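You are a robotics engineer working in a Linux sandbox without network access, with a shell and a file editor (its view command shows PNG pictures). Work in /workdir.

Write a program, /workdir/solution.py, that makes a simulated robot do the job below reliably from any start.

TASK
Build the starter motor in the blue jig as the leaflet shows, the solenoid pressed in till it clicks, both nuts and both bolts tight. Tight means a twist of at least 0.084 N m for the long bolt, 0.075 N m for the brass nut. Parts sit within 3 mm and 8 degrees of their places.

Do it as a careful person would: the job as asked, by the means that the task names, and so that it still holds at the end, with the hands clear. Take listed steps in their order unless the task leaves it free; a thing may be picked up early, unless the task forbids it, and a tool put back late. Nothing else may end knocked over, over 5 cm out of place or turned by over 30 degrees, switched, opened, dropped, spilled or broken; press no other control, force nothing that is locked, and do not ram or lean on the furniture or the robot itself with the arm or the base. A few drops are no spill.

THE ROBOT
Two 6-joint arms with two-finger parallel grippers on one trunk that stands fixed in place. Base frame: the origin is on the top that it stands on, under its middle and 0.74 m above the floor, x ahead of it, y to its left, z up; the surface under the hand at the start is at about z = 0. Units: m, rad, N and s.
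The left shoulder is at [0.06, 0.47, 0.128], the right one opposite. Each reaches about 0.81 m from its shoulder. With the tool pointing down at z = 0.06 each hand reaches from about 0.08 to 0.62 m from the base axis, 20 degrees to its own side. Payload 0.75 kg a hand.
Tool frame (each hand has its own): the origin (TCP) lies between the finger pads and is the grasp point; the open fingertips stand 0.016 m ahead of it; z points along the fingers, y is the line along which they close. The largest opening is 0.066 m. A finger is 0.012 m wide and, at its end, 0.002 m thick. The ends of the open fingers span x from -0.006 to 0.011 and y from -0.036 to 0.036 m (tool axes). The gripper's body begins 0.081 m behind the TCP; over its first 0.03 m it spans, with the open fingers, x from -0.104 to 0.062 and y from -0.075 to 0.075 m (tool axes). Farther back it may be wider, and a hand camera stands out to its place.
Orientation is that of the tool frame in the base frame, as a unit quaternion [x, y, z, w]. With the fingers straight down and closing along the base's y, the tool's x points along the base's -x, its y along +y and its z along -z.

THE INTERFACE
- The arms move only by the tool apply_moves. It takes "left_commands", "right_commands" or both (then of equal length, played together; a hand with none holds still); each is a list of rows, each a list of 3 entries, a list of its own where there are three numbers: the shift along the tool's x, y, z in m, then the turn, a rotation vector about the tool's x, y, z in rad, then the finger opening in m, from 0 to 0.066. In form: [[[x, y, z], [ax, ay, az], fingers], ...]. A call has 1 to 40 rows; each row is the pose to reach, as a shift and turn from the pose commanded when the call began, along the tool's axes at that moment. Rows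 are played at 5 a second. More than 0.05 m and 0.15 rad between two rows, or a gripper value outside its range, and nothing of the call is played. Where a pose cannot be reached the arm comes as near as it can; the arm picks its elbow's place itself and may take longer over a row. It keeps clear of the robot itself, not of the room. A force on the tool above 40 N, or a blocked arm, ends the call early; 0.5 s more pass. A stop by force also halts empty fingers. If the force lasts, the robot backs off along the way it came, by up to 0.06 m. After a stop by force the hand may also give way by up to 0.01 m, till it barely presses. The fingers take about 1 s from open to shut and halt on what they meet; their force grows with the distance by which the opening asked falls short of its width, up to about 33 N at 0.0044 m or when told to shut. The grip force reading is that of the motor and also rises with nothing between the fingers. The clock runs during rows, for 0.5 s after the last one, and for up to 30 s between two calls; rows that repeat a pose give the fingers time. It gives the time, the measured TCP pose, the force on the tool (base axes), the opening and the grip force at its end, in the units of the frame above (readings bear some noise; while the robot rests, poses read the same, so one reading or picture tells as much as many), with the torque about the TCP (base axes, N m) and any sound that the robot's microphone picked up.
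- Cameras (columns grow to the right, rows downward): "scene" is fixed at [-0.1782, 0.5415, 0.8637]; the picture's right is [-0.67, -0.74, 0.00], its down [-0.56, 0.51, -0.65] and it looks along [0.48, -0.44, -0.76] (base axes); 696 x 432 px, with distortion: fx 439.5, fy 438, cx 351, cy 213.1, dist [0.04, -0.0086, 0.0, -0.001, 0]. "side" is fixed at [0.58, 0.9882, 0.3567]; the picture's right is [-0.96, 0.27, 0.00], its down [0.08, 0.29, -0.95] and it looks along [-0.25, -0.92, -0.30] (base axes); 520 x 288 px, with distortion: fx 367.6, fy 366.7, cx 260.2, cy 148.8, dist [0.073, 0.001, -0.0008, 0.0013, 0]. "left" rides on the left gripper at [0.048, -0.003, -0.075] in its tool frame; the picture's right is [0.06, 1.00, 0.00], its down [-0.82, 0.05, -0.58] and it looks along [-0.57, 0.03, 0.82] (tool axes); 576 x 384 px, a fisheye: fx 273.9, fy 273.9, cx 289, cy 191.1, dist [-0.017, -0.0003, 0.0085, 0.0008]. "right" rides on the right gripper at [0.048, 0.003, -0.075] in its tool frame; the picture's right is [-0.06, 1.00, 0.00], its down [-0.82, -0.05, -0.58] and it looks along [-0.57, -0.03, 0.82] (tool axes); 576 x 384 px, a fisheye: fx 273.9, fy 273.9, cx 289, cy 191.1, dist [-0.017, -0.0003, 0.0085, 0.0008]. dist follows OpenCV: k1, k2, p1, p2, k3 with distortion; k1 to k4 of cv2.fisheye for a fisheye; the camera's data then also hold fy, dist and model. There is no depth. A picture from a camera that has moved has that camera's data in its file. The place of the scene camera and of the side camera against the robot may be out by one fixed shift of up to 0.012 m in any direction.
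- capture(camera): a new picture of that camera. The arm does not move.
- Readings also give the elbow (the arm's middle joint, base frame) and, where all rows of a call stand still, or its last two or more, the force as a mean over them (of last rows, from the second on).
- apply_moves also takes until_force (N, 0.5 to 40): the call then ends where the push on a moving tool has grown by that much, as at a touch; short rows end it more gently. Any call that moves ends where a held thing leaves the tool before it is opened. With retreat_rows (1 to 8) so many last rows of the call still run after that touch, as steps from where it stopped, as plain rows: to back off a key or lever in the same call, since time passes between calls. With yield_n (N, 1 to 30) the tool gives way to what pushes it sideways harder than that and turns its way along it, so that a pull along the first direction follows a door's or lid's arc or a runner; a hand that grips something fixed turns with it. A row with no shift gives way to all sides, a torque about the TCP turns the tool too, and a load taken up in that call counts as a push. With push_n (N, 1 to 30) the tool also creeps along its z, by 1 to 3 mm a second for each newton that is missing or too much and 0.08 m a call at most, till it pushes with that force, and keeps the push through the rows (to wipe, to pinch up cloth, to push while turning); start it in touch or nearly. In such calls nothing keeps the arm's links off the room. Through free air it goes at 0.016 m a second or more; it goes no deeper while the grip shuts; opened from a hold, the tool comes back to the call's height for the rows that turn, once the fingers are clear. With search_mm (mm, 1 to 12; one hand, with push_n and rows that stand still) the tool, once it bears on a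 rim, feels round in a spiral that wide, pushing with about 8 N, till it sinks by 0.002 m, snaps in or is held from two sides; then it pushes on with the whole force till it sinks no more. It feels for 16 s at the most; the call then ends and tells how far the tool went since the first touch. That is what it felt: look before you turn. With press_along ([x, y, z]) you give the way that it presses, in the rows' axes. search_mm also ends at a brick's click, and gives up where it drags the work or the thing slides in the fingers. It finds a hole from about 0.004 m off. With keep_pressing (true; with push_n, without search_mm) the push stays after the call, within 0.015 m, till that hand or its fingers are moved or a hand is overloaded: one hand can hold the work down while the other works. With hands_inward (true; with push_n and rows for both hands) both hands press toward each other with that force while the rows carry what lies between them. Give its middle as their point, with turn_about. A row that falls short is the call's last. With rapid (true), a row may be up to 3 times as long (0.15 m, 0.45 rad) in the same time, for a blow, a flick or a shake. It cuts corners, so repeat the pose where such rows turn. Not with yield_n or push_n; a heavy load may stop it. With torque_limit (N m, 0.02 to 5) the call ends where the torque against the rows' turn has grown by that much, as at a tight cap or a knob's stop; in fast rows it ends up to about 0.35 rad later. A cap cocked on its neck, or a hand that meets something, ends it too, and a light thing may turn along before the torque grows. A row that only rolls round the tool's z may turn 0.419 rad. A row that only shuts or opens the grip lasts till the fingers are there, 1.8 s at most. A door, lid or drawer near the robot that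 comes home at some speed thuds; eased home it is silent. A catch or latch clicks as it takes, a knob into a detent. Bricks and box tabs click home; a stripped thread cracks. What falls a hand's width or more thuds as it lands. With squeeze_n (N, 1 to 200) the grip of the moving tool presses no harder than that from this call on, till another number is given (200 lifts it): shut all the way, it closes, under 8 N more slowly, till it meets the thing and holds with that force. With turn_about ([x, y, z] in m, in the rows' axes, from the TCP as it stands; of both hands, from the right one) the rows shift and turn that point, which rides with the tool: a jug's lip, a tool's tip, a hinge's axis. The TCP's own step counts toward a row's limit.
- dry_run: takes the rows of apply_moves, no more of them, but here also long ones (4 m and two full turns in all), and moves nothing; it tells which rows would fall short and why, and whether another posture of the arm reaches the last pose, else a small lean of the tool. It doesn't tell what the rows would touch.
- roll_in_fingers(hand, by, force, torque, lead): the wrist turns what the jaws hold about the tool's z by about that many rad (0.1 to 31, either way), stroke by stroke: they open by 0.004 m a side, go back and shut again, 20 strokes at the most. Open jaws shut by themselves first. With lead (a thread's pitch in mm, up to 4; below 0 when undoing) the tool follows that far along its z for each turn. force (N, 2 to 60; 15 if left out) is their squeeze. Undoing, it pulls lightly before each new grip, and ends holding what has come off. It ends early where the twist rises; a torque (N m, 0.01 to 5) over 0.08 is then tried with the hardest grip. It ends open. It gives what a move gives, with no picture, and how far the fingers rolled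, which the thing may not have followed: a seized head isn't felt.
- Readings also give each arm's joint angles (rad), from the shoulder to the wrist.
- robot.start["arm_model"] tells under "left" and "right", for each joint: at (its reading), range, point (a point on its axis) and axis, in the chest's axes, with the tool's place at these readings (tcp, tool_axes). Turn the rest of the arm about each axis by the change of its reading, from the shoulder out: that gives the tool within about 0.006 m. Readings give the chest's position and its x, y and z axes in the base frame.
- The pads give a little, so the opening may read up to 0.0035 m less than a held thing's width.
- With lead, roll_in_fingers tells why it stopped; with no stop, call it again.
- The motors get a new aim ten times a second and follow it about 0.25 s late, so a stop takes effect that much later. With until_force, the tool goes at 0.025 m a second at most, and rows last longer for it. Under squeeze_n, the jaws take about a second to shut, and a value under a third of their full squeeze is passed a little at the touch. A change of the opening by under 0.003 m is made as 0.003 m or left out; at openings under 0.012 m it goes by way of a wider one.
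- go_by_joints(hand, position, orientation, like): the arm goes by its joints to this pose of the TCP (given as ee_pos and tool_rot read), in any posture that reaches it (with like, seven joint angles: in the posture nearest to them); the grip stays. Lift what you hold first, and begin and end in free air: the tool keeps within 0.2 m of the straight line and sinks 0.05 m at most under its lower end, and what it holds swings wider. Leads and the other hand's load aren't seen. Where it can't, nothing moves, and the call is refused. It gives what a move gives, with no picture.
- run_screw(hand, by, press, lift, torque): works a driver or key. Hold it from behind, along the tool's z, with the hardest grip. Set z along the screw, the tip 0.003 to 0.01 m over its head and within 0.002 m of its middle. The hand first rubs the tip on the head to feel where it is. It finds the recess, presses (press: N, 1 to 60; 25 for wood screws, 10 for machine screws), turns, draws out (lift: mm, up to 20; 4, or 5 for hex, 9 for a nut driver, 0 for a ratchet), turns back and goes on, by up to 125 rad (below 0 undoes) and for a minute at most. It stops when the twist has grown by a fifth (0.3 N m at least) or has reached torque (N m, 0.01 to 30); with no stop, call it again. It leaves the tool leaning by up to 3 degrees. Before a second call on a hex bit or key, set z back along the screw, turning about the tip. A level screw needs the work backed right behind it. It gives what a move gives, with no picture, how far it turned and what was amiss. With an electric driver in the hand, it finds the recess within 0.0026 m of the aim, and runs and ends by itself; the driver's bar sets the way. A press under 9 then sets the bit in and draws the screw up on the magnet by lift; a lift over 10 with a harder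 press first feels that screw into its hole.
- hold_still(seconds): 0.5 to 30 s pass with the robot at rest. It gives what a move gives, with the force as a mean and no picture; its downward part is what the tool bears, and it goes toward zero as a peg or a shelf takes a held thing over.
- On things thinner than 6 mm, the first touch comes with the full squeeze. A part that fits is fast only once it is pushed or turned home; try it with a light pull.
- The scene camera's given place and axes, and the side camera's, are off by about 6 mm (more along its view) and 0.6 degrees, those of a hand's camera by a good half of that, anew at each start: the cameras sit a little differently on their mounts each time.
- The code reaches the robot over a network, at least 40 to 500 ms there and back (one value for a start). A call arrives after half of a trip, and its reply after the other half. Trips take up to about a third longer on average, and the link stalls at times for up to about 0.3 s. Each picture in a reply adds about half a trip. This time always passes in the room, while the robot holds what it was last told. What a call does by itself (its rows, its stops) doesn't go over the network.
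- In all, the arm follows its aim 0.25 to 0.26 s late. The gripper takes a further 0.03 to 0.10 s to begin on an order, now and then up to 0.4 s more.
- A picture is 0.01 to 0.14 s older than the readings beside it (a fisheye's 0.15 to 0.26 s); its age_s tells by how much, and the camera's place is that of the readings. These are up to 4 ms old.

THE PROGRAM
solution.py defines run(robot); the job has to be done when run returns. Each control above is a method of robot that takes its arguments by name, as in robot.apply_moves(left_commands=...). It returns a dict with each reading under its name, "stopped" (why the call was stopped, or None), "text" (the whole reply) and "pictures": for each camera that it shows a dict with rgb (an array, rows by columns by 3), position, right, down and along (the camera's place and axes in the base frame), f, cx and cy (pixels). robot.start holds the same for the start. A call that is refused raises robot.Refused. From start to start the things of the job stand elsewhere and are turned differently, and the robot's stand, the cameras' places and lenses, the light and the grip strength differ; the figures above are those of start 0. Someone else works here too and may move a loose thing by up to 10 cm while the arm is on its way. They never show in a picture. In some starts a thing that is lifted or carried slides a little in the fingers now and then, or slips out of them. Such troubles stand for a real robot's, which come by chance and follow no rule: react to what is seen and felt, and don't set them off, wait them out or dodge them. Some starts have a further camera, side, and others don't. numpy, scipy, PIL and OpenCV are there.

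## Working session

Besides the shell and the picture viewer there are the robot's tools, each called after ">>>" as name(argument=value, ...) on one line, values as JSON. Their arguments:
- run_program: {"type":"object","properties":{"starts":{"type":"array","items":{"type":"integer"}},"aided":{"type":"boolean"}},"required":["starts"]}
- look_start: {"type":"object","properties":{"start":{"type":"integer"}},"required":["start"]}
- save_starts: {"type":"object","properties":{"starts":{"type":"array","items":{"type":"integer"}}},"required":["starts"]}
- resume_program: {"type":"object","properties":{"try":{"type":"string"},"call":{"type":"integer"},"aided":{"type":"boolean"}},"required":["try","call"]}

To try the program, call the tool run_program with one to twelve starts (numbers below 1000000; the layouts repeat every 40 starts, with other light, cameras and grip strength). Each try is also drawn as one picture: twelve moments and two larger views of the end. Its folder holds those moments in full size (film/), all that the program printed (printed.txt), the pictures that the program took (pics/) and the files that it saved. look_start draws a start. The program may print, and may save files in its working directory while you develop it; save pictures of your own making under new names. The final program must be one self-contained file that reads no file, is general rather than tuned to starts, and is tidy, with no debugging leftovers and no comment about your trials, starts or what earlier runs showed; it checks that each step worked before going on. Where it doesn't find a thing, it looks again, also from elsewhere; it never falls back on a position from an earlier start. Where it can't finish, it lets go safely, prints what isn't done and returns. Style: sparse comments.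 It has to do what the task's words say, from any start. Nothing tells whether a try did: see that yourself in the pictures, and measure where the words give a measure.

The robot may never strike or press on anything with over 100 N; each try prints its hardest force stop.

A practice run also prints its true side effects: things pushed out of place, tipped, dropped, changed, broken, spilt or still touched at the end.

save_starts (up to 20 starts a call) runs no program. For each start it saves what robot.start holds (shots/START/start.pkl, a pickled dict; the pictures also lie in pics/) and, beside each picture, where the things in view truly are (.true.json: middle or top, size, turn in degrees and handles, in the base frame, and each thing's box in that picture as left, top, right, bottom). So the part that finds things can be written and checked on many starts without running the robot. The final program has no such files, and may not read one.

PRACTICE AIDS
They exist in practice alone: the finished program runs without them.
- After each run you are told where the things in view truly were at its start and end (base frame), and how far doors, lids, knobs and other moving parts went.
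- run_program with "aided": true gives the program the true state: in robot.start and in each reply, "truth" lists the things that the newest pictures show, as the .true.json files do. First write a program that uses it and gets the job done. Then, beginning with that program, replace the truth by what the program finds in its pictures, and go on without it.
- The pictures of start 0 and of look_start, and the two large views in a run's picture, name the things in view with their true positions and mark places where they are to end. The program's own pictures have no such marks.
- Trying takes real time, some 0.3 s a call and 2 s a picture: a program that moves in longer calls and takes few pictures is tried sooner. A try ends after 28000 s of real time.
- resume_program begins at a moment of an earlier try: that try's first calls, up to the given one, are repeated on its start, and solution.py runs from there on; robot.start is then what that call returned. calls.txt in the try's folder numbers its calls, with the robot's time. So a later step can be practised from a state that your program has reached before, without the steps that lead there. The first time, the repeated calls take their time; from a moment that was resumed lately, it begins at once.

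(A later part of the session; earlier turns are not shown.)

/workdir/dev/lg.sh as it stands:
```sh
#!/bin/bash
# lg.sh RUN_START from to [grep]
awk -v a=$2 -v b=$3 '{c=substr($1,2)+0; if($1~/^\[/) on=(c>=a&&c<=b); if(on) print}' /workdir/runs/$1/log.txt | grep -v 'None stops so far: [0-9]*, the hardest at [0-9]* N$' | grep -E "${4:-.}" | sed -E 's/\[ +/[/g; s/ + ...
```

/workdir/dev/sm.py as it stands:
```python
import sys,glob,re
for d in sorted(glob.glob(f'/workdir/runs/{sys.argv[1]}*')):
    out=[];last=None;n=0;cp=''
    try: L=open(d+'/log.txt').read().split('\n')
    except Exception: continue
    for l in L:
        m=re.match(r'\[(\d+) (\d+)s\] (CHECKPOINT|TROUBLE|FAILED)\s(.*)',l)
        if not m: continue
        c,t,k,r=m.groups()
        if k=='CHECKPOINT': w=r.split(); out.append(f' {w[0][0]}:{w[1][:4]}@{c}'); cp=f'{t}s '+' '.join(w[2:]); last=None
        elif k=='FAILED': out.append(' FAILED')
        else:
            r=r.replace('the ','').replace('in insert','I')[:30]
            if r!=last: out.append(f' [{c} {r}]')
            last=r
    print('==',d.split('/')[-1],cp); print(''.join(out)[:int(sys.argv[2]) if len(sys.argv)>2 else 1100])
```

```bash
cd /workdir; cat src/k_find.py; ls runs/056_start129 runs/056_start146 runs/056_start147 runs/056_start158 | grep -v "^pics\|^film" | tr '\n' ' '
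```

```text
# ---------------------------------------------------------------- telling parts from the bench

TONES = np.array([[0.3, 0.5, 0.2], [1, 0, -1], [-0.5, 1, -0.5]], 'f4')
# Swatches of each stuff: log brightness, red over blue and greenness, all against the bench's.
SWATCHES = {
    DARK: [(-0.5, -0.29, 0), (-0.9, -0.3, 0), (-1.6, -0.25, 0), (-0.65, 0.01, 0), (-1.3, 0.03, 0.01)],
    STEEL: [(0.5, -0.35, 0.01), (0.1, -0.35, 0.01), (-0.5, -0.3, 0.02), (-0.4, 0, -0.01)],
    BRASS: [(0.2, 0.2, 0.14), (0, 0.45, 0.24), (-0.3, 0.73, 0.32)],
    COPPER: [(0.1, 0.35, -0.01), (-0.3, 0.4, -0.02), (-0.7, 0.6, -0.03)],
    CREAM: [(0.35, -0.21, 0.06), (0.05, -0.15, 0.07)],
    BLUE: [(-0.1, -0.7, -0.04), (-0.3, -1.1, -0.03), (-0.8, -1, 0)],
    WOOD: [(0.3, 0.16, 0.06), (0.2, 0.1, 0.08), (-0.45, 0.36, 0.07)],
    GOLD: [(0.6, -0.21, 0.05), (0.3, -0.08, 0.11), (-0.1, -0.04, 0.11), (-0.5, 0.22, 0.1)],
    OLIVE: [(-0.1, 0.35, 0.16), (-0.5, 0.35, 0.15), (-0.8, 0.46, 0.17)],
    WHITE: [(0.5, -0.38, 0), (0.25, -0.42, -0.01)]}
SHADES = np.array([0.08, 0.04, 0.0125], 'f4')
CELL = 0.005


def bell(x, spread):
    return np.exp(-0.5 * ((x / np.float32(spread)) ** 2).sum(-1)) / np.float32(np.prod(spread))


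@functools.cache
def likelihoods():
    """For every step of colour, its log likelihood on the bare bench and on each stuff."""
    tones = ((np.indices((64, 64, 64)).reshape(3, -1).T - 40) * SHADES + (0, 0.32, 0.1)).astype('f4')
    bench = sum(bell(tones - (-0.15 * n, 0.02 * n, 0), np.multiply((0.07, 0.03, 0.01), 1 + 0.2 * n)) * 0.2 ** n for n in range(5))
    stuffs = [np.mean([bell(tones - swatch, (0.24, 0.07, 0.02) + np.abs(swatch) * (0.05, 0.2, 0.2)) for swatch in swatches], 0)
              for swatches in SWATCHES.values()]
    return np.log(np.array([bench, *stuffs], 'f4').T + 12)


class Patchwork:
    """A view at half size: its colours, where its rays meet the bench, and the bench's own colour there."""

    def __init__(self, room, view):
        picture, self.view = view.picture, view
        self.tones = cv2.transform(np.log(cv2.resize(picture.rgb, None, fx=0.5, fy=0.5, interpolation=cv2.INTER_AREA) + np.float32(6)), TONES)
        pixels = np.moveaxis(np.mgrid[0.5:picture.size[1]:2, 0.5:picture.size[0]:2][::-1], 0, -1)
        camera, other = Sight.product(view.camera), room.other(view.arm)
        self.eye, self.rays = camera[:3, 3], (picture.rays(pixels) @ camera[:3, :3].T).astype('f4')
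        reach = self.eye[2] / np.maximum(-self.rays[..., 2], 0.2)
        self.ground = self.eye + reach[..., None] * self.rays
        self.open = picture.shows(pixels) & (self.rays[..., 2] < -0.2)
        for *centre, radius in np.r_[room.posts * (1, 1, 1, 1.09), room.balls(other, other.q), room.balls(view.arm, view.q)[:len(UPPER_ARM) + 3]]:
            along = self.rays @ (centre - self.eye)
            depth = np.sqrt(np.maximum(along ** 2 - norm(centre - self.eye) ** 2 + radius ** 2, 0))
            self.open &= (depth == 0) | (along < 0) | (along - depth > reach)
        self.open &= ~self.under(room.named('leaflet')[0])
        inner = self.open & (np.abs(self.ground - room.named('jig')[0].middle) < (0.35, 0.55, 1)).all(-1)
        self.usual = np.median(self.tones[inner if inner.any() else self.open], 0)
        self.bench = np.broadcast_to(self.usual, self.tones.shape)
        for spread in ((0.5, 0.12, 0.04), (0.25, 0.08, 0.03), (0.15, 0.06, 0.02), (0.12, 0.05, 0.02)):
            weight = (self.open * bell(self.tones - self.bench, spread) * np.prod(spread))[..., None]
            sums = np.concatenate([weight * (self.tones - self.usual), weight], -1).astype('f4')
            sums = cv2.resize(cv2.GaussianBlur(cv2.resize(sums, None, fx=0.25, fy=0.25, interpolation=cv2.INTER_AREA), (0, 0), 3.5), None, fx=4, fy=4)
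            self.bench = self.usual + sums[..., :3] / (sums[..., 3:] + 0.003)

    def under(self, thing):
        """The pixels that a known thing covers, with a rim."""
        ray, covered = thing.middle - self.eye, np.zeros(self.open.shape, np.uint8)
        k = self.open & (self.rays @ unit(ray) > np.sqrt(max(0, 1 - (thing.shape.radius / norm(ray)) ** 2)))
        back = inv(thing.T)
        covered[k] = thing.shape.hides(apply(back, self.ground[k]), apply(back, self.eye))
        return cv2.dilate(covered, np.ones((5, 5))) > 0

    def evidence(self, things):
        """For each pixel, its weight and the weighted evidence for each stuff, beyond what the known things explain."""
        steps = np.clip((self.tones - self.bench - (0, 0.32, 0.1)) / SHADES + 40.5, 0, 63).astype(int)
        odds = likelihoods()[steps @ (4096, 64, 1)]
        known, covered = odds[..., 0].copy(), np.zeros(self.open.shape, bool)
        for thing in things:
            k = self.under(thing)
            known[k], covered[k] = np.maximum(known[k], odds[k][:, np.unique(thing.shape.skin_stuff)].max(1)), True
        odds = np.clip(odds - known[..., None], np.where(covered, 0, -3)[..., None].astype('f4'), 3)
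        odds[..., 0] = 1
        return odds * (self.open * np.where(covered, 0.4, 1).astype('f4'))[..., None]


class Template:
    """A shape at rest, as points that show from above, each with its stuff."""

    def __init__(self, name, rest, yaws, doubt):
        self.name, self.rest, self.doubt = name, rest, doubt
        self.turns = spin(2, np.arange(yaws) * 2 * np.pi / yaws)
        shape, weights = shape_of(name), 0
        for way in unit([EZ, *(np.r_[polar(0.6, a), 1] for a in range(0, 360, 60))]) @ rest[:3, :3]:
            seen = ~shape.hides(shape.skin + 1.5 * shape.cell * shape.skin_normals, shape.centre + 0.3 * way)
            weights = weights + seen * np.maximum(shape.skin_normals @ way, 0)
        k = np.searchsorted(np.cumsum(weights), (np.arange(100) + 0.5) / 100 * weights.sum())
        self.points, self.stuffs = apply(rest, shape.skin[k] - 0.001 * shape.skin_normals[k]), shape.skin_stuff[k]
        self.size = len(thinned(apply(rest, shape.skin) * (1, 1, 0), 0.004)) ** 0.5


@functools.cache
def templates(name):
    """The ways in which a thing may lie."""
    shape = shape_of(name)
    turns = {'nose': 36, 'brushes': 16, 'cover': 16, 'rack': 48, 'pad': 24, 'stand': 24}.get(name, 1)
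    found = [Template(name, shape.resting(EZ), turns, 0)] * (name != 'bolt')
    if name in PARTS:
        for up in (EX, -EZ, -EX, EY, -EY)[:1 if name == 'bolt' else 5 if PARTS[name].keyed else 2]:
            rest = shape.resting(up)
            if all(rest[2, :3] @ other.rest[2, :3] < 0.9 for other in found):
                found.append(Template(name, rest, *((turns, 0.5) if lean_of(rest) > 2.9 else (24, 0.3 if shape.rough else 0.15))))
    return found


class Volume:
    """The evidence for each stuff in every cell of the space over the bench."""

    def __init__(self, room, views):
        self.origin, size = np.array([-0.08, -0.75, 0]), (170, 300)
        self.things = [t for t in room.things if not (t.lost or t.covered or t.name == 'leaflet')]
        self.cells = np.zeros((*size, 28, 11), 'f4')
        for view in views:
            patchwork = Patchwork(room, view)
            evidence, back = patchwork.evidence(self.things), inv(Sight.product(view.camera))
            middle = np.clip((np.median(patchwork.ground[patchwork.open], 0) - self.origin)[:2] // CELL, 0, size).astype(int)
            part = tuple(slice(max(m - 65, 0), min(m + 65, n)) for m, n in zip(middle, size))
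            ground = apply(back, np.moveaxis(np.mgrid[(*part, slice(1))], 0, -1)[:, :, 0] * CELL + self.origin)
            for level in range(self.cells.shape[2]):
                points = (ground + level * CELL * back[:3, 2]).astype('f4')
                pixels = (view.picture.pixels(points) / 2 - 0.25).astype('f4')
                weight = np.minimum(0.09 / (points * points).sum(-1, keepdims=True), 1) ** 1.5
                self.cells[(*part, level)] += weight * cv2.remap(evidence, pixels, None, cv2.INTER_LINEAR)
        for row in self.cells:
            row /= row[..., :1] + 0.3
        best = self.cells[..., 1:].max(-1)
        patches, _ = ndimage.label(ndimage.binary_opening(best[..., 0] < -1.5, iterations=2))
        bare = np.isin(patches, np.flatnonzero(np.bincount(patches.ravel()) > 400)[1:])
        if not bare.any():
            raise Trouble("the bench isn't in view")
        bench = cv2.fillConvexPoly(np.zeros(size, np.uint8), cv2.convexHull(np.argwhere(bare)[:, ::-1]), 1)
        sites = np.argwhere(ndimage.binary_erosion(bench, iterations=2) & ndimage.binary_dilation(best.max(-1) > 0.3))
        self.sites = np.c_[sites * CELL + self.origin[:2], np.zeros(len(sites))]
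        self.sites = self.sites[(np.linalg.norm(self.sites[:, None] - room.posts[:, :3], axis=-1) > room.posts[:, 3]).all(1)]
        for thing in self.things:
            for _ in range(15 * (thing.name in ('jig', 'rack', 'pad'))):
                solid = thing.shape.distance(apply(inv(thing.T), self.sites + 0.002 * EZ), 0.001) < 0
                self.sites[solid, 2] += 0.004

    def mean(self, template, T):
        """The mean evidence for the template's thing at this pose."""
        cells = (apply(T @ inv(template.rest), template.points) - self.origin) / CELL
        return ndimage.map_coordinates(self.cells, [*cells.T, template.stuffs], order=1, mode='nearest').mean()

    def search(self, template):
        """The mean evidence for the template at each site, and the best turn there."""
        strides, flat = np.array(self.cells.strides[:3]) // self.cells.itemsize, self.cells.ravel()
        starts = np.round((self.sites - self.origin) / CELL).astype(int) @ strides
        offsets = np.round(apply(template.turns, template.points) / CELL).astype(int) @ strides + template.stuffs
        scores = np.array([sum(flat.take(starts + offset, mode='clip') for offset in row) / len(row) for row in offsets])
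        return scores.max(0), scores.argmax(0)


def best_views(views, thing, count):
    """The views that show most of a thing."""
    def worth(view):
        points = apply(inv(Sight.product(view.camera)) @ thing.T, thing.shape.skin[:60])
        return view.picture.shows(view.picture.pixels(points)).mean() ** 2 / norm(points.mean(0)) ** 2

    return [view for view in sorted(views, key=worth, reverse=True)[:count] if worth(view) > 0.5]


def settle(room, views, thing, place=0.004, twirl=0.15, lean=0.03):
    """Fits a thing that is roughly placed to the edges in the views; gives its sights."""
    guess = Guess(thing.T, (place, place, 0.0015 + 0.02 * lean), (lean, lean, twirl), thing.shape.middle)
    sights = sights_of(room, best_views(views, thing, 4), [thing], {thing: [guess]})
    nudges = [Guess(s.view.tool.T, 0.001, 0.002) for s in sights]
    for s, nudge in zip(sights, nudges):
        s.camera, s.rough = [nudge, s.view.arm.mount], 0.0
    for _ in range(1 if lean < 0.1 else 3):
        hunt(sights, guess, 1600)
    fit(sights, [guess, *nudges], (2, 1.5, 1, 0.7))
    thing.T = guess.T
    return sights


def credit(sights):
    """The agreement, less where other things hide most of what should be seen."""
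    whole = sum(len(outline(s.picture, s.shape, s.relative())) for s in sights)
    return agreement(sights) * min(1, 2.5 * sum(len(s.k) for s in sights) / (whole + 1))


def touches(room, thing, gap):
    skin = apply(thing.T, thing.shape.skin[:300])
    return any(t.shape.distance(apply(inv(t.T), skin), gap).min() < gap for t in room.things
               if t is not thing and not t.lost and norm(t.middle - thing.middle) < t.shape.radius + thing.shape.radius + gap)


def stand_up(room, thing):
    """Puts a thing that stands free and nearly upright on the bench exactly so."""
    if lean_of(thing.T) < 0.2 and thing.T[2, 3] < 0.0025 and not touches(room, thing, 0.002):
        level = pose(axes=upright(thing.T)[:3, :3])
        thing.T = shift(*(thing.middle - apply(level, thing.shape.middle))[:2]) @ level


def clashes(thing, other):
    """Whether two things would have to reach into each other."""
    if norm(thing.middle - other.middle) > thing.shape.radius + other.shape.radius:
        return False
    small, large = sorted((thing, other), key=lambda t: t.shape.radius)
    points = apply(small.T, small.shape.skin[:300])
    away = large.shape.distance(apply(inv(large.T), points), 0.02)
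    if large.name not in PARTS:
        return (away < (0.015 if large.name == 'leaflet' else -0.003)).mean() > 0.25
    rim = ConvexHull(apply(large.T, large.shape.skin)[:, :2]).equations
    return (away < 0.002).mean() > 0.2 or ((points[:, :2] @ rim[:, :2].T + rim[:, 2]).max(1) < 0).mean() > 0.5


def identify(room, views, missing, shunned):
    """Finds as many of the missing things as the views show, the surest first; gives those found."""
    volume, found = Volume(room, views), []
    kinds = [template for name in sorted({t.name for t in missing}) for template in templates(name)]
    means, turns = (np.array(table) for table in zip(*map(volume.search, kinds)))
    worth = np.array([kind.size * (1 - kind.doubt) for kind in kinds])
    hopes, checked = (means + 0.3) * (means > 0) * worth[:, None], []
    for spot in shunned:
        hopes[:, np.linalg.norm((volume.sites - spot)[:, :2], axis=1) < 0.02] = 0
    for _ in range(400):
        wanted = {t.name: t for t in missing if t not in found}
        hopes[[kind.name not in wanted for kind in kinds]] = 0
        checked = [c for c in checked if c[1].name in wanted and not any(clashes(c[1], t) for t in found[-1:])]
        score, best = max(checked, key=lambda c: c[0], default=(0, None))
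        if score > hopes.max(initial=0):
            thing = wanted[best.name]
            thing.T, thing.lost, thing.examined = best.T, False, False
            found.append(thing)
            log('found', thing.name, score, best.note, thing.middle / MM, lean_of(thing.T) / DEG)
            checked = [c for c in checked if c[1] is not best]
            hopes[:, cKDTree(apply(thing.T, thing.shape.skin)[:, :2]).query(volume.sites[:, :2])[0] < 0.004 * (thing.name in PARTS)] = 0
            continue
        if not hopes.any():
            break
        k, site = np.unravel_index(hopes.argmax(), hopes.shape)
        kind, place = kinds[k], volume.sites[site]
        thing = Thing(kind.name, pose(place) @ kind.turns[turns[k, site]] @ kind.rest)
        hopes[k, np.linalg.norm(volume.sites - place, axis=1) < 0.5 * thing.shape.radius + 0.008] = 0
        if not any(clashes(thing, t) for t in room.things if not t.lost):
            edges, mean = credit(settle(room, views, thing)), volume.mean(kind, thing.T)
            if kind.name in PARTS and edges < 0.5 < mean and touches(room, thing, 0.006):
                leaning = Thing(kind.name, thing.T)
                if (better := credit(settle(room, views, leaning, 0.005, 0.2, 0.2))) > edges + 0.08:
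                    thing, edges, mean = leaning, better, volume.mean(kind, leaning.T)
            thing.note = np.array([edges * 10, mean])
            Dev.tried.append((thing.name, thing.T, edges, mean, kind.size))
            if edges > 0.36 and mean > 0.1:
                checked.append((mean * worth[k] * min(1, (edges - 0.25) / 0.45), thing))
    return found


def adjust(room, views):
    """Fits the loose things and the views' hands together."""
    things = [t for t in room.things if not (t.lost or t.seated) and t.name not in ('jig', 'leaflet')]
    guesses = {t: [Guess(t.T, (0.004, 0.004, 0.0005), (0.02, 0.02, 0.05), t.shape.middle)] for t in things}
    built = [t for t in room.things if t.name == 'jig' or t.seated and not t.covered]
    sights = sights_of(room, views, [*built, *things], guesses)
    fit(sights, [*(chain[0] for chain in guesses.values()), *(view.tool for view in views)], (2.5, 2, 1.5, 1, 0.7))
    for thing in things:
        thing.T = guesses[thing][0].T
        stand_up(room, thing)


def find_bolts(room, views, missing):
    """Looks for the missing bolts in the holes of their stand."""
    for stand, x in itertools.product(room.named('stand'), (-0.022, 0.022)):
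        bolt, lost = Thing('bolt', stand.T @ shift(x, 0, 0.004)), [t for t in missing if t.name == 'bolt' and t.lost]
        taken = any(norm(t.middle - bolt.middle) < 0.02 for t in room.named('bolt') if not t.lost)
        if lost and not stand.lost and not taken and (edges := agreement(settle(room, views, bolt, 0.002, 0.4))) > 0.36:
            lost[0].T, lost[0].lost = bolt.T, False
            log('bolt', edges, tw(inv(stand.T) @ bolt.T))


TURNED = ('carrier', 'solenoid', 'cover')
TIERS = (['rack', 'pad', 'stand', 'nose'],
         ['barrel', 'solenoid', 'cover', 'brushes', 'ring', 'bearing', 'armature', 'pinion', 'carrier'],
         ['plunger', 'planet', 'nut', 'bolt'])


def recognise(room, views, shunned=()):
    """Looks for all that is lost in these views, the large things first."""
    for tier in TIERS:
        find_bolts(room, views, [t for t in room.things if t.name in tier])
        missing = [t for t in room.things if t.lost and t.name in tier]
        if missing and identify(room, views, missing, shunned):
            adjust(room, views)


def find_turn(room, views, thing):
    """Tries a thing that looks much the same all round at every turn about its own axis."""
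    start, trials = thing.T, []
    for angle in np.arange(8 if thing.name == 'carrier' else 24) * 15 * DEG:
        thing.T = start @ rz(angle)
        trials.append((support(settle(room, views, thing, 0.001, 0.12, 0.02 if lean_of(start) < 0.5 else 0.09)), thing.T))
    thing.T = max(trials, key=lambda trial: trial[0])[1]
    log('turn', thing.name, (np.array([t[0] for t in trials]) * 1000).astype(int))
runs/056_start129: calls.txt follow.pkl log.txt met.txt ov printed.txt solution.py state_1049.pkl state_1082.pkl state_1139.pkl state_1195.pkl state_1369.pkl state_1431.pkl state_1499.pkl state_158.pkl state_1624.pkl state_1644.pkl state_383.pkl state_440.pkl state_501.pkl state_542.pkl state_597.pkl state_635.pkl state_673.pkl state_713.pkl state_773.pkl state_809.pkl state_856.pkl state_884.pkl state_90.pkl state_936.pkl state_970.pkl  runs/056_start146: calls.txt follow.pkl log.txt met.txt ov printed.txt solution.py state_129.pkl state_182.pkl state_235.pkl state_89.pkl  runs/056_start147: calls.txt follow.pkl log.txt met.txt ov printed.txt solution.py state_1045.pkl state_1092.pkl state_1160.pkl state_133.pkl state_332.pkl state_373.pkl state_428.pkl state_461.pkl state_494.pkl state_532.pkl state_572.pkl state_611.pkl state_683.pkl state_715.pkl state_778.pkl state_808.pkl state_853.pkl state_890.pkl state_90.pkl state_950.pkl state_986.pkl  runs/056_start158: calls.txt follow.pkl log.txt met.txt ov printed.txt solution.py state_133.pkl state_212.pkl state_266.pkl state_324.pkl state_374.pkl state_406.pkl state_635.pkl state_91.pkl 
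```

```bash
cd /workdir; python3 dev/sm.py 056 1500; W=170 dev/lg.sh 056_start146 235 420 'TROUBLE|plan|found|slip|held|rest|CHECK|FAILED' | head -40
```

```text
== 056_start128 2311s real 2979 wait 2568 cpu 204
 p:nose@90 p:pini@135 p:ring@191 p:carr@229 p:plan@287 p:plan@328 p:plan@362 p:bear@408 p:arma@445 p:barr@479 p:plun@546 p:sole@583 c:sole@663 p:brus@691 p:nut@739 t:nut@798 p:nut@873 t:nut@915 p:cove@990 p:bolt@1038 p:bolt@1202 s:bolt@1265 [1307 fingers came off bolt] [1355 bolt stalled early] t:bolt@1369 [1397 fingers came off bolt] t:bolt@1583 [1602 fingers came off bolt] e:1646@1646
== 056_start129 2663s real 3025 wait 2390 cpu 329
 p:nose@90 p:pini@158 [182 I pinion slipped out of finger] [182 pinion slipped out of fingers] [200 pinion isn't where it was] [212 no grasp was found for pinion] FAILED p:ring@383 p:carr@440 [444 carrier isn't where it was] p:plan@501 p:plan@542 [551 fingers missed planet] p:plan@597 p:bear@635 p:arma@673 p:barr@713 p:plun@773 p:sole@809 c:sole@856 p:brus@884 p:nut@936 t:nut@970 p:nut@1049 t:nut@1082 p:cove@1139 p:bolt@1195 p:bolt@1369 s:bolt@1431 t:bolt@1499 [1531 fingers came off bolt] t:bolt@1624 e:1644@1644
== 056_start132 2883s real 3274 wait 2738 cpu 272
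 p:nose@91 p:pini@125 p:ring@173 p:carr@207 p:plan@257 [260 planet isn't where it was] p:plan@309 p:plan@339 p:bear@404 p:arma@445 p:barr@483 p:plun@573 p:sole@618 c:sole@677 p:brus@742 p:nut@800 t:nut@842 [868 fingers came off nut] [1043 open fingers caught on somethi] [1065 fingers came off nut] p:nut@1093 [1131 I nut has slid too far in fing] t:nut@1219 p:cove@1297 p:bolt@1352 [1352 no grasp was found for bolt] [1362 bolt is turned otherwise than ] [1362 no grasp was found for bolt] p:bolt@1473 s:bolt@1560 [1617 fingers came off bolt] t:bolt@1645 t:bolt@1718 e:1736@1736
== 056_start144 2463s real 3348 wait 2694 cpu 337
 p:nose@92 p:pini@132 p:ring@237 p:carr@272 p:plan@345 p:plan@376 p:plan@514 p:bear@551 p:arma@590 [602 armature slipped out of finger] p:barr@674 p:plun@737 p:sole@825 [881 I right arm can't reach along ] c:sole@938 p:brus@962 p:nut@1010 t:nut@1060 p:nut@1139 t:nut@1184 p:cove@1242 p:bolt@1298 p:bolt@1486 s:bolt@1549 t:bolt@1614 t:bolt@1699 e:1720@1720
== 056_start146 358s rss 351 235 real 493 wait 229 cpu 83
 p:nose@89 p:pini@129 p:ring@182 p:carr@235 [242 carrier isn't where it was] [255 no grasp was found for carrier] FAILED
== 056_start147 2298s rss 357 1160 real 2718 wait 1770 cpu 579
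 p:nose@90 p:pini@133 [138 no grasp was found for pinion] FAILED p:ring@332 p:carr@373 [373 no free way for right arm] p:plan@428 p:plan@461 p:plan@494 p:bear@532 p:arma@572 p:barr@611 p:plun@683 p:sole@715 c:sole@778 p:brus@808 p:nut@853 t:nut@890 p:nut@950 t:nut@986 p:cove@1045 p:bolt@1092 p:bolt@1160 [1403 I right arm can't reach along ] [1403 no place was found to set bolt] FAILED
== 056_start148 1926s real 2528 wait 2032 cpu 235
 p:nose@90 p:pini@127 [136 pinion isn't where it was] p:ring@200 p:carr@251 p:plan@305 p:plan@342 p:plan@379 p:bear@419 p:arma@465 p:barr@512 p:plun@561 p:sole@592 [605 fingers missed solenoid] c:sole@658 p:brus@687 p:nut@733 t:nut@771 p:nut@840 t:nut@869 p:cove@928 p:bolt@976 p:bolt@1136 s:bolt@1196 t:bolt@1250 t:bolt@1318 e:1335@1335
== 056_start157 2380s real 2826 wait 2286 cpu 252
 p:nose@91 p:pini@220 p:ring@277 [336 I left arm can't reach along t] p:carr@386 [403 fingers missed carrier] p:plan@474 p:plan@517 p:plan@583 p:bear@622 p:arma@657 p:barr@700 p:plun@752 p:sole@789 c:sole@860 p:brus@892 p:nut@954 [957 nut is turned otherwise than i] t:nut@993 p:nut@1061 t:nut@1131 p:cove@1198 p:bolt@1245 p:bolt@1344 s:bolt@1397 t:bolt@1449 t:bolt@1516 e:1535@1535
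== 056_start158 999s rss 359 635 real 1070 wait 663 cpu 178
 p:nose@91 p:pini@133 p:ring@212 [220 ring isn't where it was] p:carr@266 p:plan@324 p:plan@374 p:plan@406 [512 planet slipped out of fingers] [548 fingers missed planet] [559 left arm can't reach along tha] [560 planet slipped out of fingers] [573 planet isn't where it was] [584 no grasp was found for planet] [635 planet isn't where it was] FAILED p:bear@635 [769 I bearing doesn't go in] [2593 I right arm can't reach along ] [2707 I bearing doesn't go in] [2954 I right arm can't reach along ] [3063 I bearing doesn't go in] FAILED
[235 358s] CHECKPOINT place carrier rss 351 235 real 493 wait 229 cpu 83
[239 365s] plan left [np.int64(22), np.int64(14)] True -1.66 -0.40 [0. 20.]
[242 383s] TROUBLE the carrier isn't where it was
[251 395s] found carrier 13.25 [7.1 2.4] [322.3 423.6 34.2] 179.31
[255 401s] TROUBLE no grasp was found for the carrier
[262 419s] found carrier 13.70 [7.8 2.5] [320.1 422.8 31.3] 179.53
[266 426s] TROUBLE no grasp was found for the carrier
[273 445s] found carrier 13.65 [8. 2.5] [320.2 422.7 31. ] 179.29
[277 452s] TROUBLE no grasp was found for the carrier
[284 471s] found carrier 12.59 [6.6 2.5] [321.6 423.3 34.6] 179.64
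[288 478s] TROUBLE no grasp was found for the carrier
[295 495s] found carrier 13.79 [8.1 2.5] [320.6 422.1 32.5] 179.21
[299 503s] TROUBLE no grasp was found for the carrier
[306 521s] found carrier 13.66 [8. 2.5] [320.4 422.2 30.6] 178.96
[310 528s] TROUBLE no grasp was found for the carrier
[317 547s] found carrier 12.82 [6.7 2.5] [321. 422.5 34.5] 179.56
[321 554s] TROUBLE no grasp was found for the carrier
[328 572s] found carrier 13.67 [7. 2.5] [320.6 422.8 33.6] 179.63
[332 580s] TROUBLE no grasp was found for the carrier
[339 596s] found carrier 13.47 [8.1 2.5] [320.4 421.8 32.5] 178.78
[343 603s] TROUBLE no grasp was found for the carrier
[350 623s] found carrier 13.10 [6.8 2.5] [320.7 422.9 34. ] 179.63
[354 632s] TROUBLE no grasp was found for the carrier
[361 650s] found carrier 12.22 [6.5 2.5] [321. 422.8 33.9] 179.74
[365 657s] TROUBLE no grasp was found for the carrier
[365 657s] FAILED place carrier the carrier couldn't be put in its place: no grasp was found for the carrier
```

```bash
cd /workdir; W=170 dev/lg.sh 056_start129 158 390 'TROUBLE|plan|found|slip|held|rest|CHECK|FAILED|inspect' | head -60; cat dev/hook.py | head -120
```

```text
[158 272s] inspect nose [-0.6 -0.6 -0.1 -0. -0.3 0. ] 0.66 0.66
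[158 272s] CHECKPOINT place pinion rss 350 158 real 315 wait 153 cpu 43
[158 272s] plan right [np.int64(6), np.int64(6)] True -1.44 -0.40 [0. 20.]
[179 312s] held pinion [-0.2 0.4 -1. -0.6 0.2 0. ] 0.67 0.67 -0.00 
[182 322s] reply apply_moves stopped in row 4 (right hand): the held thing left the tool; the commanded pose is now the measured one 
[182 322s] TROUBLE in insert the pinion slipped out of the fingers
[182 322s] TROUBLE the pinion slipped out of the fingers
[194 346s] found pinion 4.71 [5.3 0.8] [258.7 101.9 33.4] 3.19
[194 346s] plan left [np.int64(19), np.int64(6)] True -1.44 -0.40 [0. 20.]
[200 370s] TROUBLE the pinion isn't where it was
[208 381s] found pinion 4.20 [6.1 1.2] [260.1 102.1 39.8] 179.66
[212 389s] TROUBLE no grasp was found for the pinion
[219 408s] found pinion 4.60 [6.2 1.2] [259.5 101.7 41.9] 179.91
[223 414s] TROUBLE no grasp was found for the pinion
[230 432s] found pinion 4.49 [6.2 1.2] [260. 102. 39.7] 179.53
[234 441s] TROUBLE no grasp was found for the pinion
[313 574s] found pinion 4.56 [6.2 1.2] [260.2 100.5 39.2] 179.25
[317 584s] TROUBLE no grasp was found for the pinion
[324 605s] found pinion 4.60 [6.2 1.2] [260. 102. 40.1] 179.82
[328 613s] TROUBLE no grasp was found for the pinion
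[335 632s] found pinion 4.82 [6.2 1.3] [260.4 101.7 40.5] 179.90
[339 639s] TROUBLE no grasp was found for the pinion
[346 657s] found pinion 4.79 [6. 1.3] [260.3 101.3 39.8] 179.85
[350 665s] TROUBLE no grasp was found for the pinion
[357 684s] found pinion 4.90 [6.2 1.3] [260.4 101.5 40.9] 179.75
[361 691s] TROUBLE no grasp was found for the pinion
[368 709s] found pinion 4.71 [6.1 1.3] [260.4 101.5 40. ] 179.96
[372 716s] TROUBLE no grasp was found for the pinion
[379 735s] found pinion 4.81 [6.2 1.3] [260.2 101.4 41.3] 179.92
[383 742s] TROUBLE no grasp was found for the pinion
[383 742s] FAILED place pinion the pinion couldn't be put in its place: no grasp was found for the pinion
[383 742s] CHECKPOINT place ring rss 357 383 real 886 wait 398 cpu 198
[383 742s] plan left [np.int64(3), np.int64(5)] True -0.58 -0.20 [0. 20.]


# ---- dev hooks
import pickle, time, os, sys, io, traceback
np.set_printoptions(precision=1, suppress=True, linewidth=170)
import collections
NAMES=collections.defaultdict(str,{'nose casting':'nose','pinion clutch':'pinion','ring gear':'ring','planet carrier':'carrier','planet gear':'planet','bearing plate':'bearing','armature':'armature','magnet barrel':'barrel','solenoid plunger':'plunger','brush plate':'brushes','brush cover':'cover','new solenoid':'solenoid','long bolt':'bolt','brass nut':'nut','square block':'pad','bolt block':'stand'})
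class Dev: calls=0; t0=time.time(); simt=0; truth=[]; n=0; wait=0; log=None; pics=True; met=set(); all={}
def log(*a):
    if Dev.log is None: Dev.log=open('log.txt','a')
    print(f'[{Dev.calls} {Dev.simt:.0f}s]',*[f'{x:.2f}' if isinstance(x,float) else x for x in a],file=Dev.log,flush=True)
def tw(T): x=untwist(T); return np.r_[x[:3]/MM,x[3:]/DEG]
class Proxy:
    def __init__(s,r): s._r=r; s.start=r.start; s.Refused=r.Refused; Dev.truth=r.start.get('truth',[])
    def __getattr__(s,n):
        f=getattr(s._r,n)
        def g(**k):
            if Dev.simt>globals().get('MAXTIME',1e9)+150 and not getattr(Dev,'halted',0): Dev.halted=1; raise Halt()
            t=time.time(); r=f(**k); Dev.wait+=time.time()-t; Dev.calls+=1; Dev.simt=r.get('time',Dev.simt)
            if r.get('truth'):
                Dev.truth=r['truth']
                for t in Dev.truth:
                    Dev.all[t['name'],tuple(t['centre'])]=t
                    if t['name'] not in Dev.met: Dev.met.add(t['name']); open('met.txt','a').write(str(t)+'\n')
            odd=[l for l in r['text'].split('\n') if ('short' in l or not l.startswith(('left_','right_','time','chest','left ','right '))) and l.strip() and 'stops so far' not in l and not l.startswith('stopped')]
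            if r['stopped'] or (odd and n!='capture'): log('  reply',n,r['stopped'],' | '.join(odd)[:400])
            return r
        return g
class Pk(pickle.Pickler):
    def persistent_id(s,o):
        if isinstance(o,Proxy): return 'robot'
        if isinstance(o,Shape): return next(n[5:] for n in list(globals()) if n.startswith('make_') and n[5:] in Dev.shapes and shape_of(n[5:]) is o)
        if isinstance(o,type) and o.__name__ in globals() and globals()[o.__name__] is o and o.__module__==Arm.__module__: return 'class:'+o.__name__
Dev.shapes={n[5:] for n in list(globals()) if n.startswith('make_') and n!='make_way'}
def checkpoint(obj,tag):
    with open(f'state_{Dev.calls}.pkl','wb') as f: Pk(f).dump((obj,Dev.calls))
    log('CHECKPOINT',tag,Dev.calls,f'real {time.time()-Dev.t0:.0f} wait {Dev.wait:.0f} cpu {time.process_time():.0f}')
def restore(path,robot):
    u=pickle.Unpickler(open(path,'rb')); 
    class U(pickle.Unpickler):
        def persistent_load(s,k): return robot if k=='robot' else globals()[k[6:]] if k.startswith('class:') else shape_of(k)
    obj,Dev.calls=U(open(path,'rb')).load()
    if isinstance(obj,tuple): return obj
    for a in obj.room.arms: a.__dict__.setdefault('pressing',False); a.__dict__.setdefault('popped',False)
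    obj.__dict__.setdefault('clicked',None); obj.room.posts[obj.room.posts[:,3]==0.19,3]=0.175
    if not hasattr(obj.room,'sounds'):
        obj.room.sounds=[] if any(a=='click' for a,_ in obj.todo) else ['snap']
        for a in obj.room.arms: a.sounds=obj.room.sounds
        obj.catch=next((x for a,x in obj.todo if a=='click'),obj.clicked)
    for t in obj.room.things: t.__dict__.setdefault('tries',0)
    for _,x in obj.todo: x.__dict__.setdefault('screwing',None); x.__dict__.setdefault('catches',0); y=next(y for y in seats() if y.name==x.name); x.gates,x.slop,x.ways=y.gates,y.slop,y.ways
    return obj
def overlay(sights,tag):
    pics={}
    for s in sights: pics.setdefault(id(s.picture),[]).append(s)
    Dev.n+=1; out=[]
    for ss in pics.values():
        pic=ss[0].picture; im=cv2.resize((255*(pic.rgb/255.)**0.75).astype(np.uint8),None,fx=2,fy=2,interpolation=cv2.INTER_CUBIC)
        for s in ss:
            if len(s.k)<1: continue
            uv=((pic.pixels(apply(s.relative(),s.shape.points[s.k]))+0.25)*2).round().astype(int); uv=uv[((uv>=0)&(uv<pic.size*2-1)).all(1)]
            c=(255,0,0) if any(isinstance(l,Guess) for l in s.place) else (0,255,0)
            im[uv[:,1],uv[:,0]]=c; im[uv[:,1],uv[:,0]+1]=c; im[uv[:,1]+1,uv[:,0]]=c
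        out.append(im[:768,:1152])
    if out: os.makedirs('ov',exist_ok=True); cv2.imwrite(f'ov/{Dev.calls:04d}_{Dev.n}{tag}.jpg',np.hstack(out)[:,:,::-1],[1,88])
_fit=fit
def fit(sights,guesses,*a,**k):
    _fit(sights,guesses,*a,**k)
    if Dev.pics: overlay(sights,'')
_learn=Room.learn
def learn(self,views):
    _learn(self,views); r=np.array([tw(inv(v.arm.frames(v.q)[-1])@v.tool.T) for v in views]); log('learn',len(views),np.sqrt((r**2).mean(0)),'trunk',tw(twist(self.errors[36:]))[[0,1,5]])
Room.learn=learn
def truepose(t):
    sh=shape_of(NAMES[t['name']]); R=rz(t['yaw']*DEG)
    if t['name']=='brush plate': R=R@turn(-t['tilt']*DEG*np.cross(EZ,unit((*EYE,0))))
    return pose(t['centre'])@R@pose(-sh.middle)

_route=Room.route
def route(self,arm,goal,level,*a):
    t=time.process_time(); p=_route(self,arm,goal,level,*a)
    if arm.held: T=arm.frames(p)[-1]@arm.grip; log('route',level,len(p),'tilt',float(np.arccos(np.clip(T[:,2,2],-1,1)).max()/DEG),arm.q,goal,time.process_time()-t)
    return p
Room.route=route

WEIGH=True
def weigh(arm,T):
    if not WEIGH or PARTS[arm.held.name].weight<1: return
    fs=[]
    for z in (0.03,0.0,0.03,0.0): arm.go(shift(z=z)@T,0.06); fs.append(arm.force[2])
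    log('weigh',arm.held.name,np.array(fs),np.mean(fs))

def dev_screw(s): return [(t['centre'][2],t['yaw']) for t in Dev.truth if NAMES[t['name']]==s.name and norm(t['centre']-s.middle)<0.016]

def dev_true(room,thing,T):
    n=[t for t in Dev.truth if t['name']=='nose casting']; mine=room.named('nose')
    if n and mine and mine[0].seated: Dev.off=mine[0].middle-n[0]['centre']
    m=apply(T,thing.shape.middle)-getattr(Dev,'off',0)
    return [('est-true',(m-t['centre'])/MM,t['tilt'],round(lean_of(T)/DEG,1)) for t in Dev.truth if NAMES[t['name']]==thing.name and norm(t['centre']-m)<0.02]
Dev.tried=[]

_follow=Arm.follow
def follow(self,path,speed=0.2,free=True):
    r=dict(call=Dev.calls,name=self.name,q0=self.q,a0=self.aimed,sag=self.sag,play=self.play,doubt=self.doubt,load=self.load,free=free,speed=speed,adrift=self.adrift,tail=self._paced(np.array(path),speed)[-8:],held=self.held and self.held.name)
    whole=_follow(self,path,speed,free)
    r.update(whole=whole,q1=self.q,a1=self.aimed,force=self.force)
    with open('follow.pkl','ab') as f: pickle.dump(r,f)
    return whole
Arm.follow=follow
```

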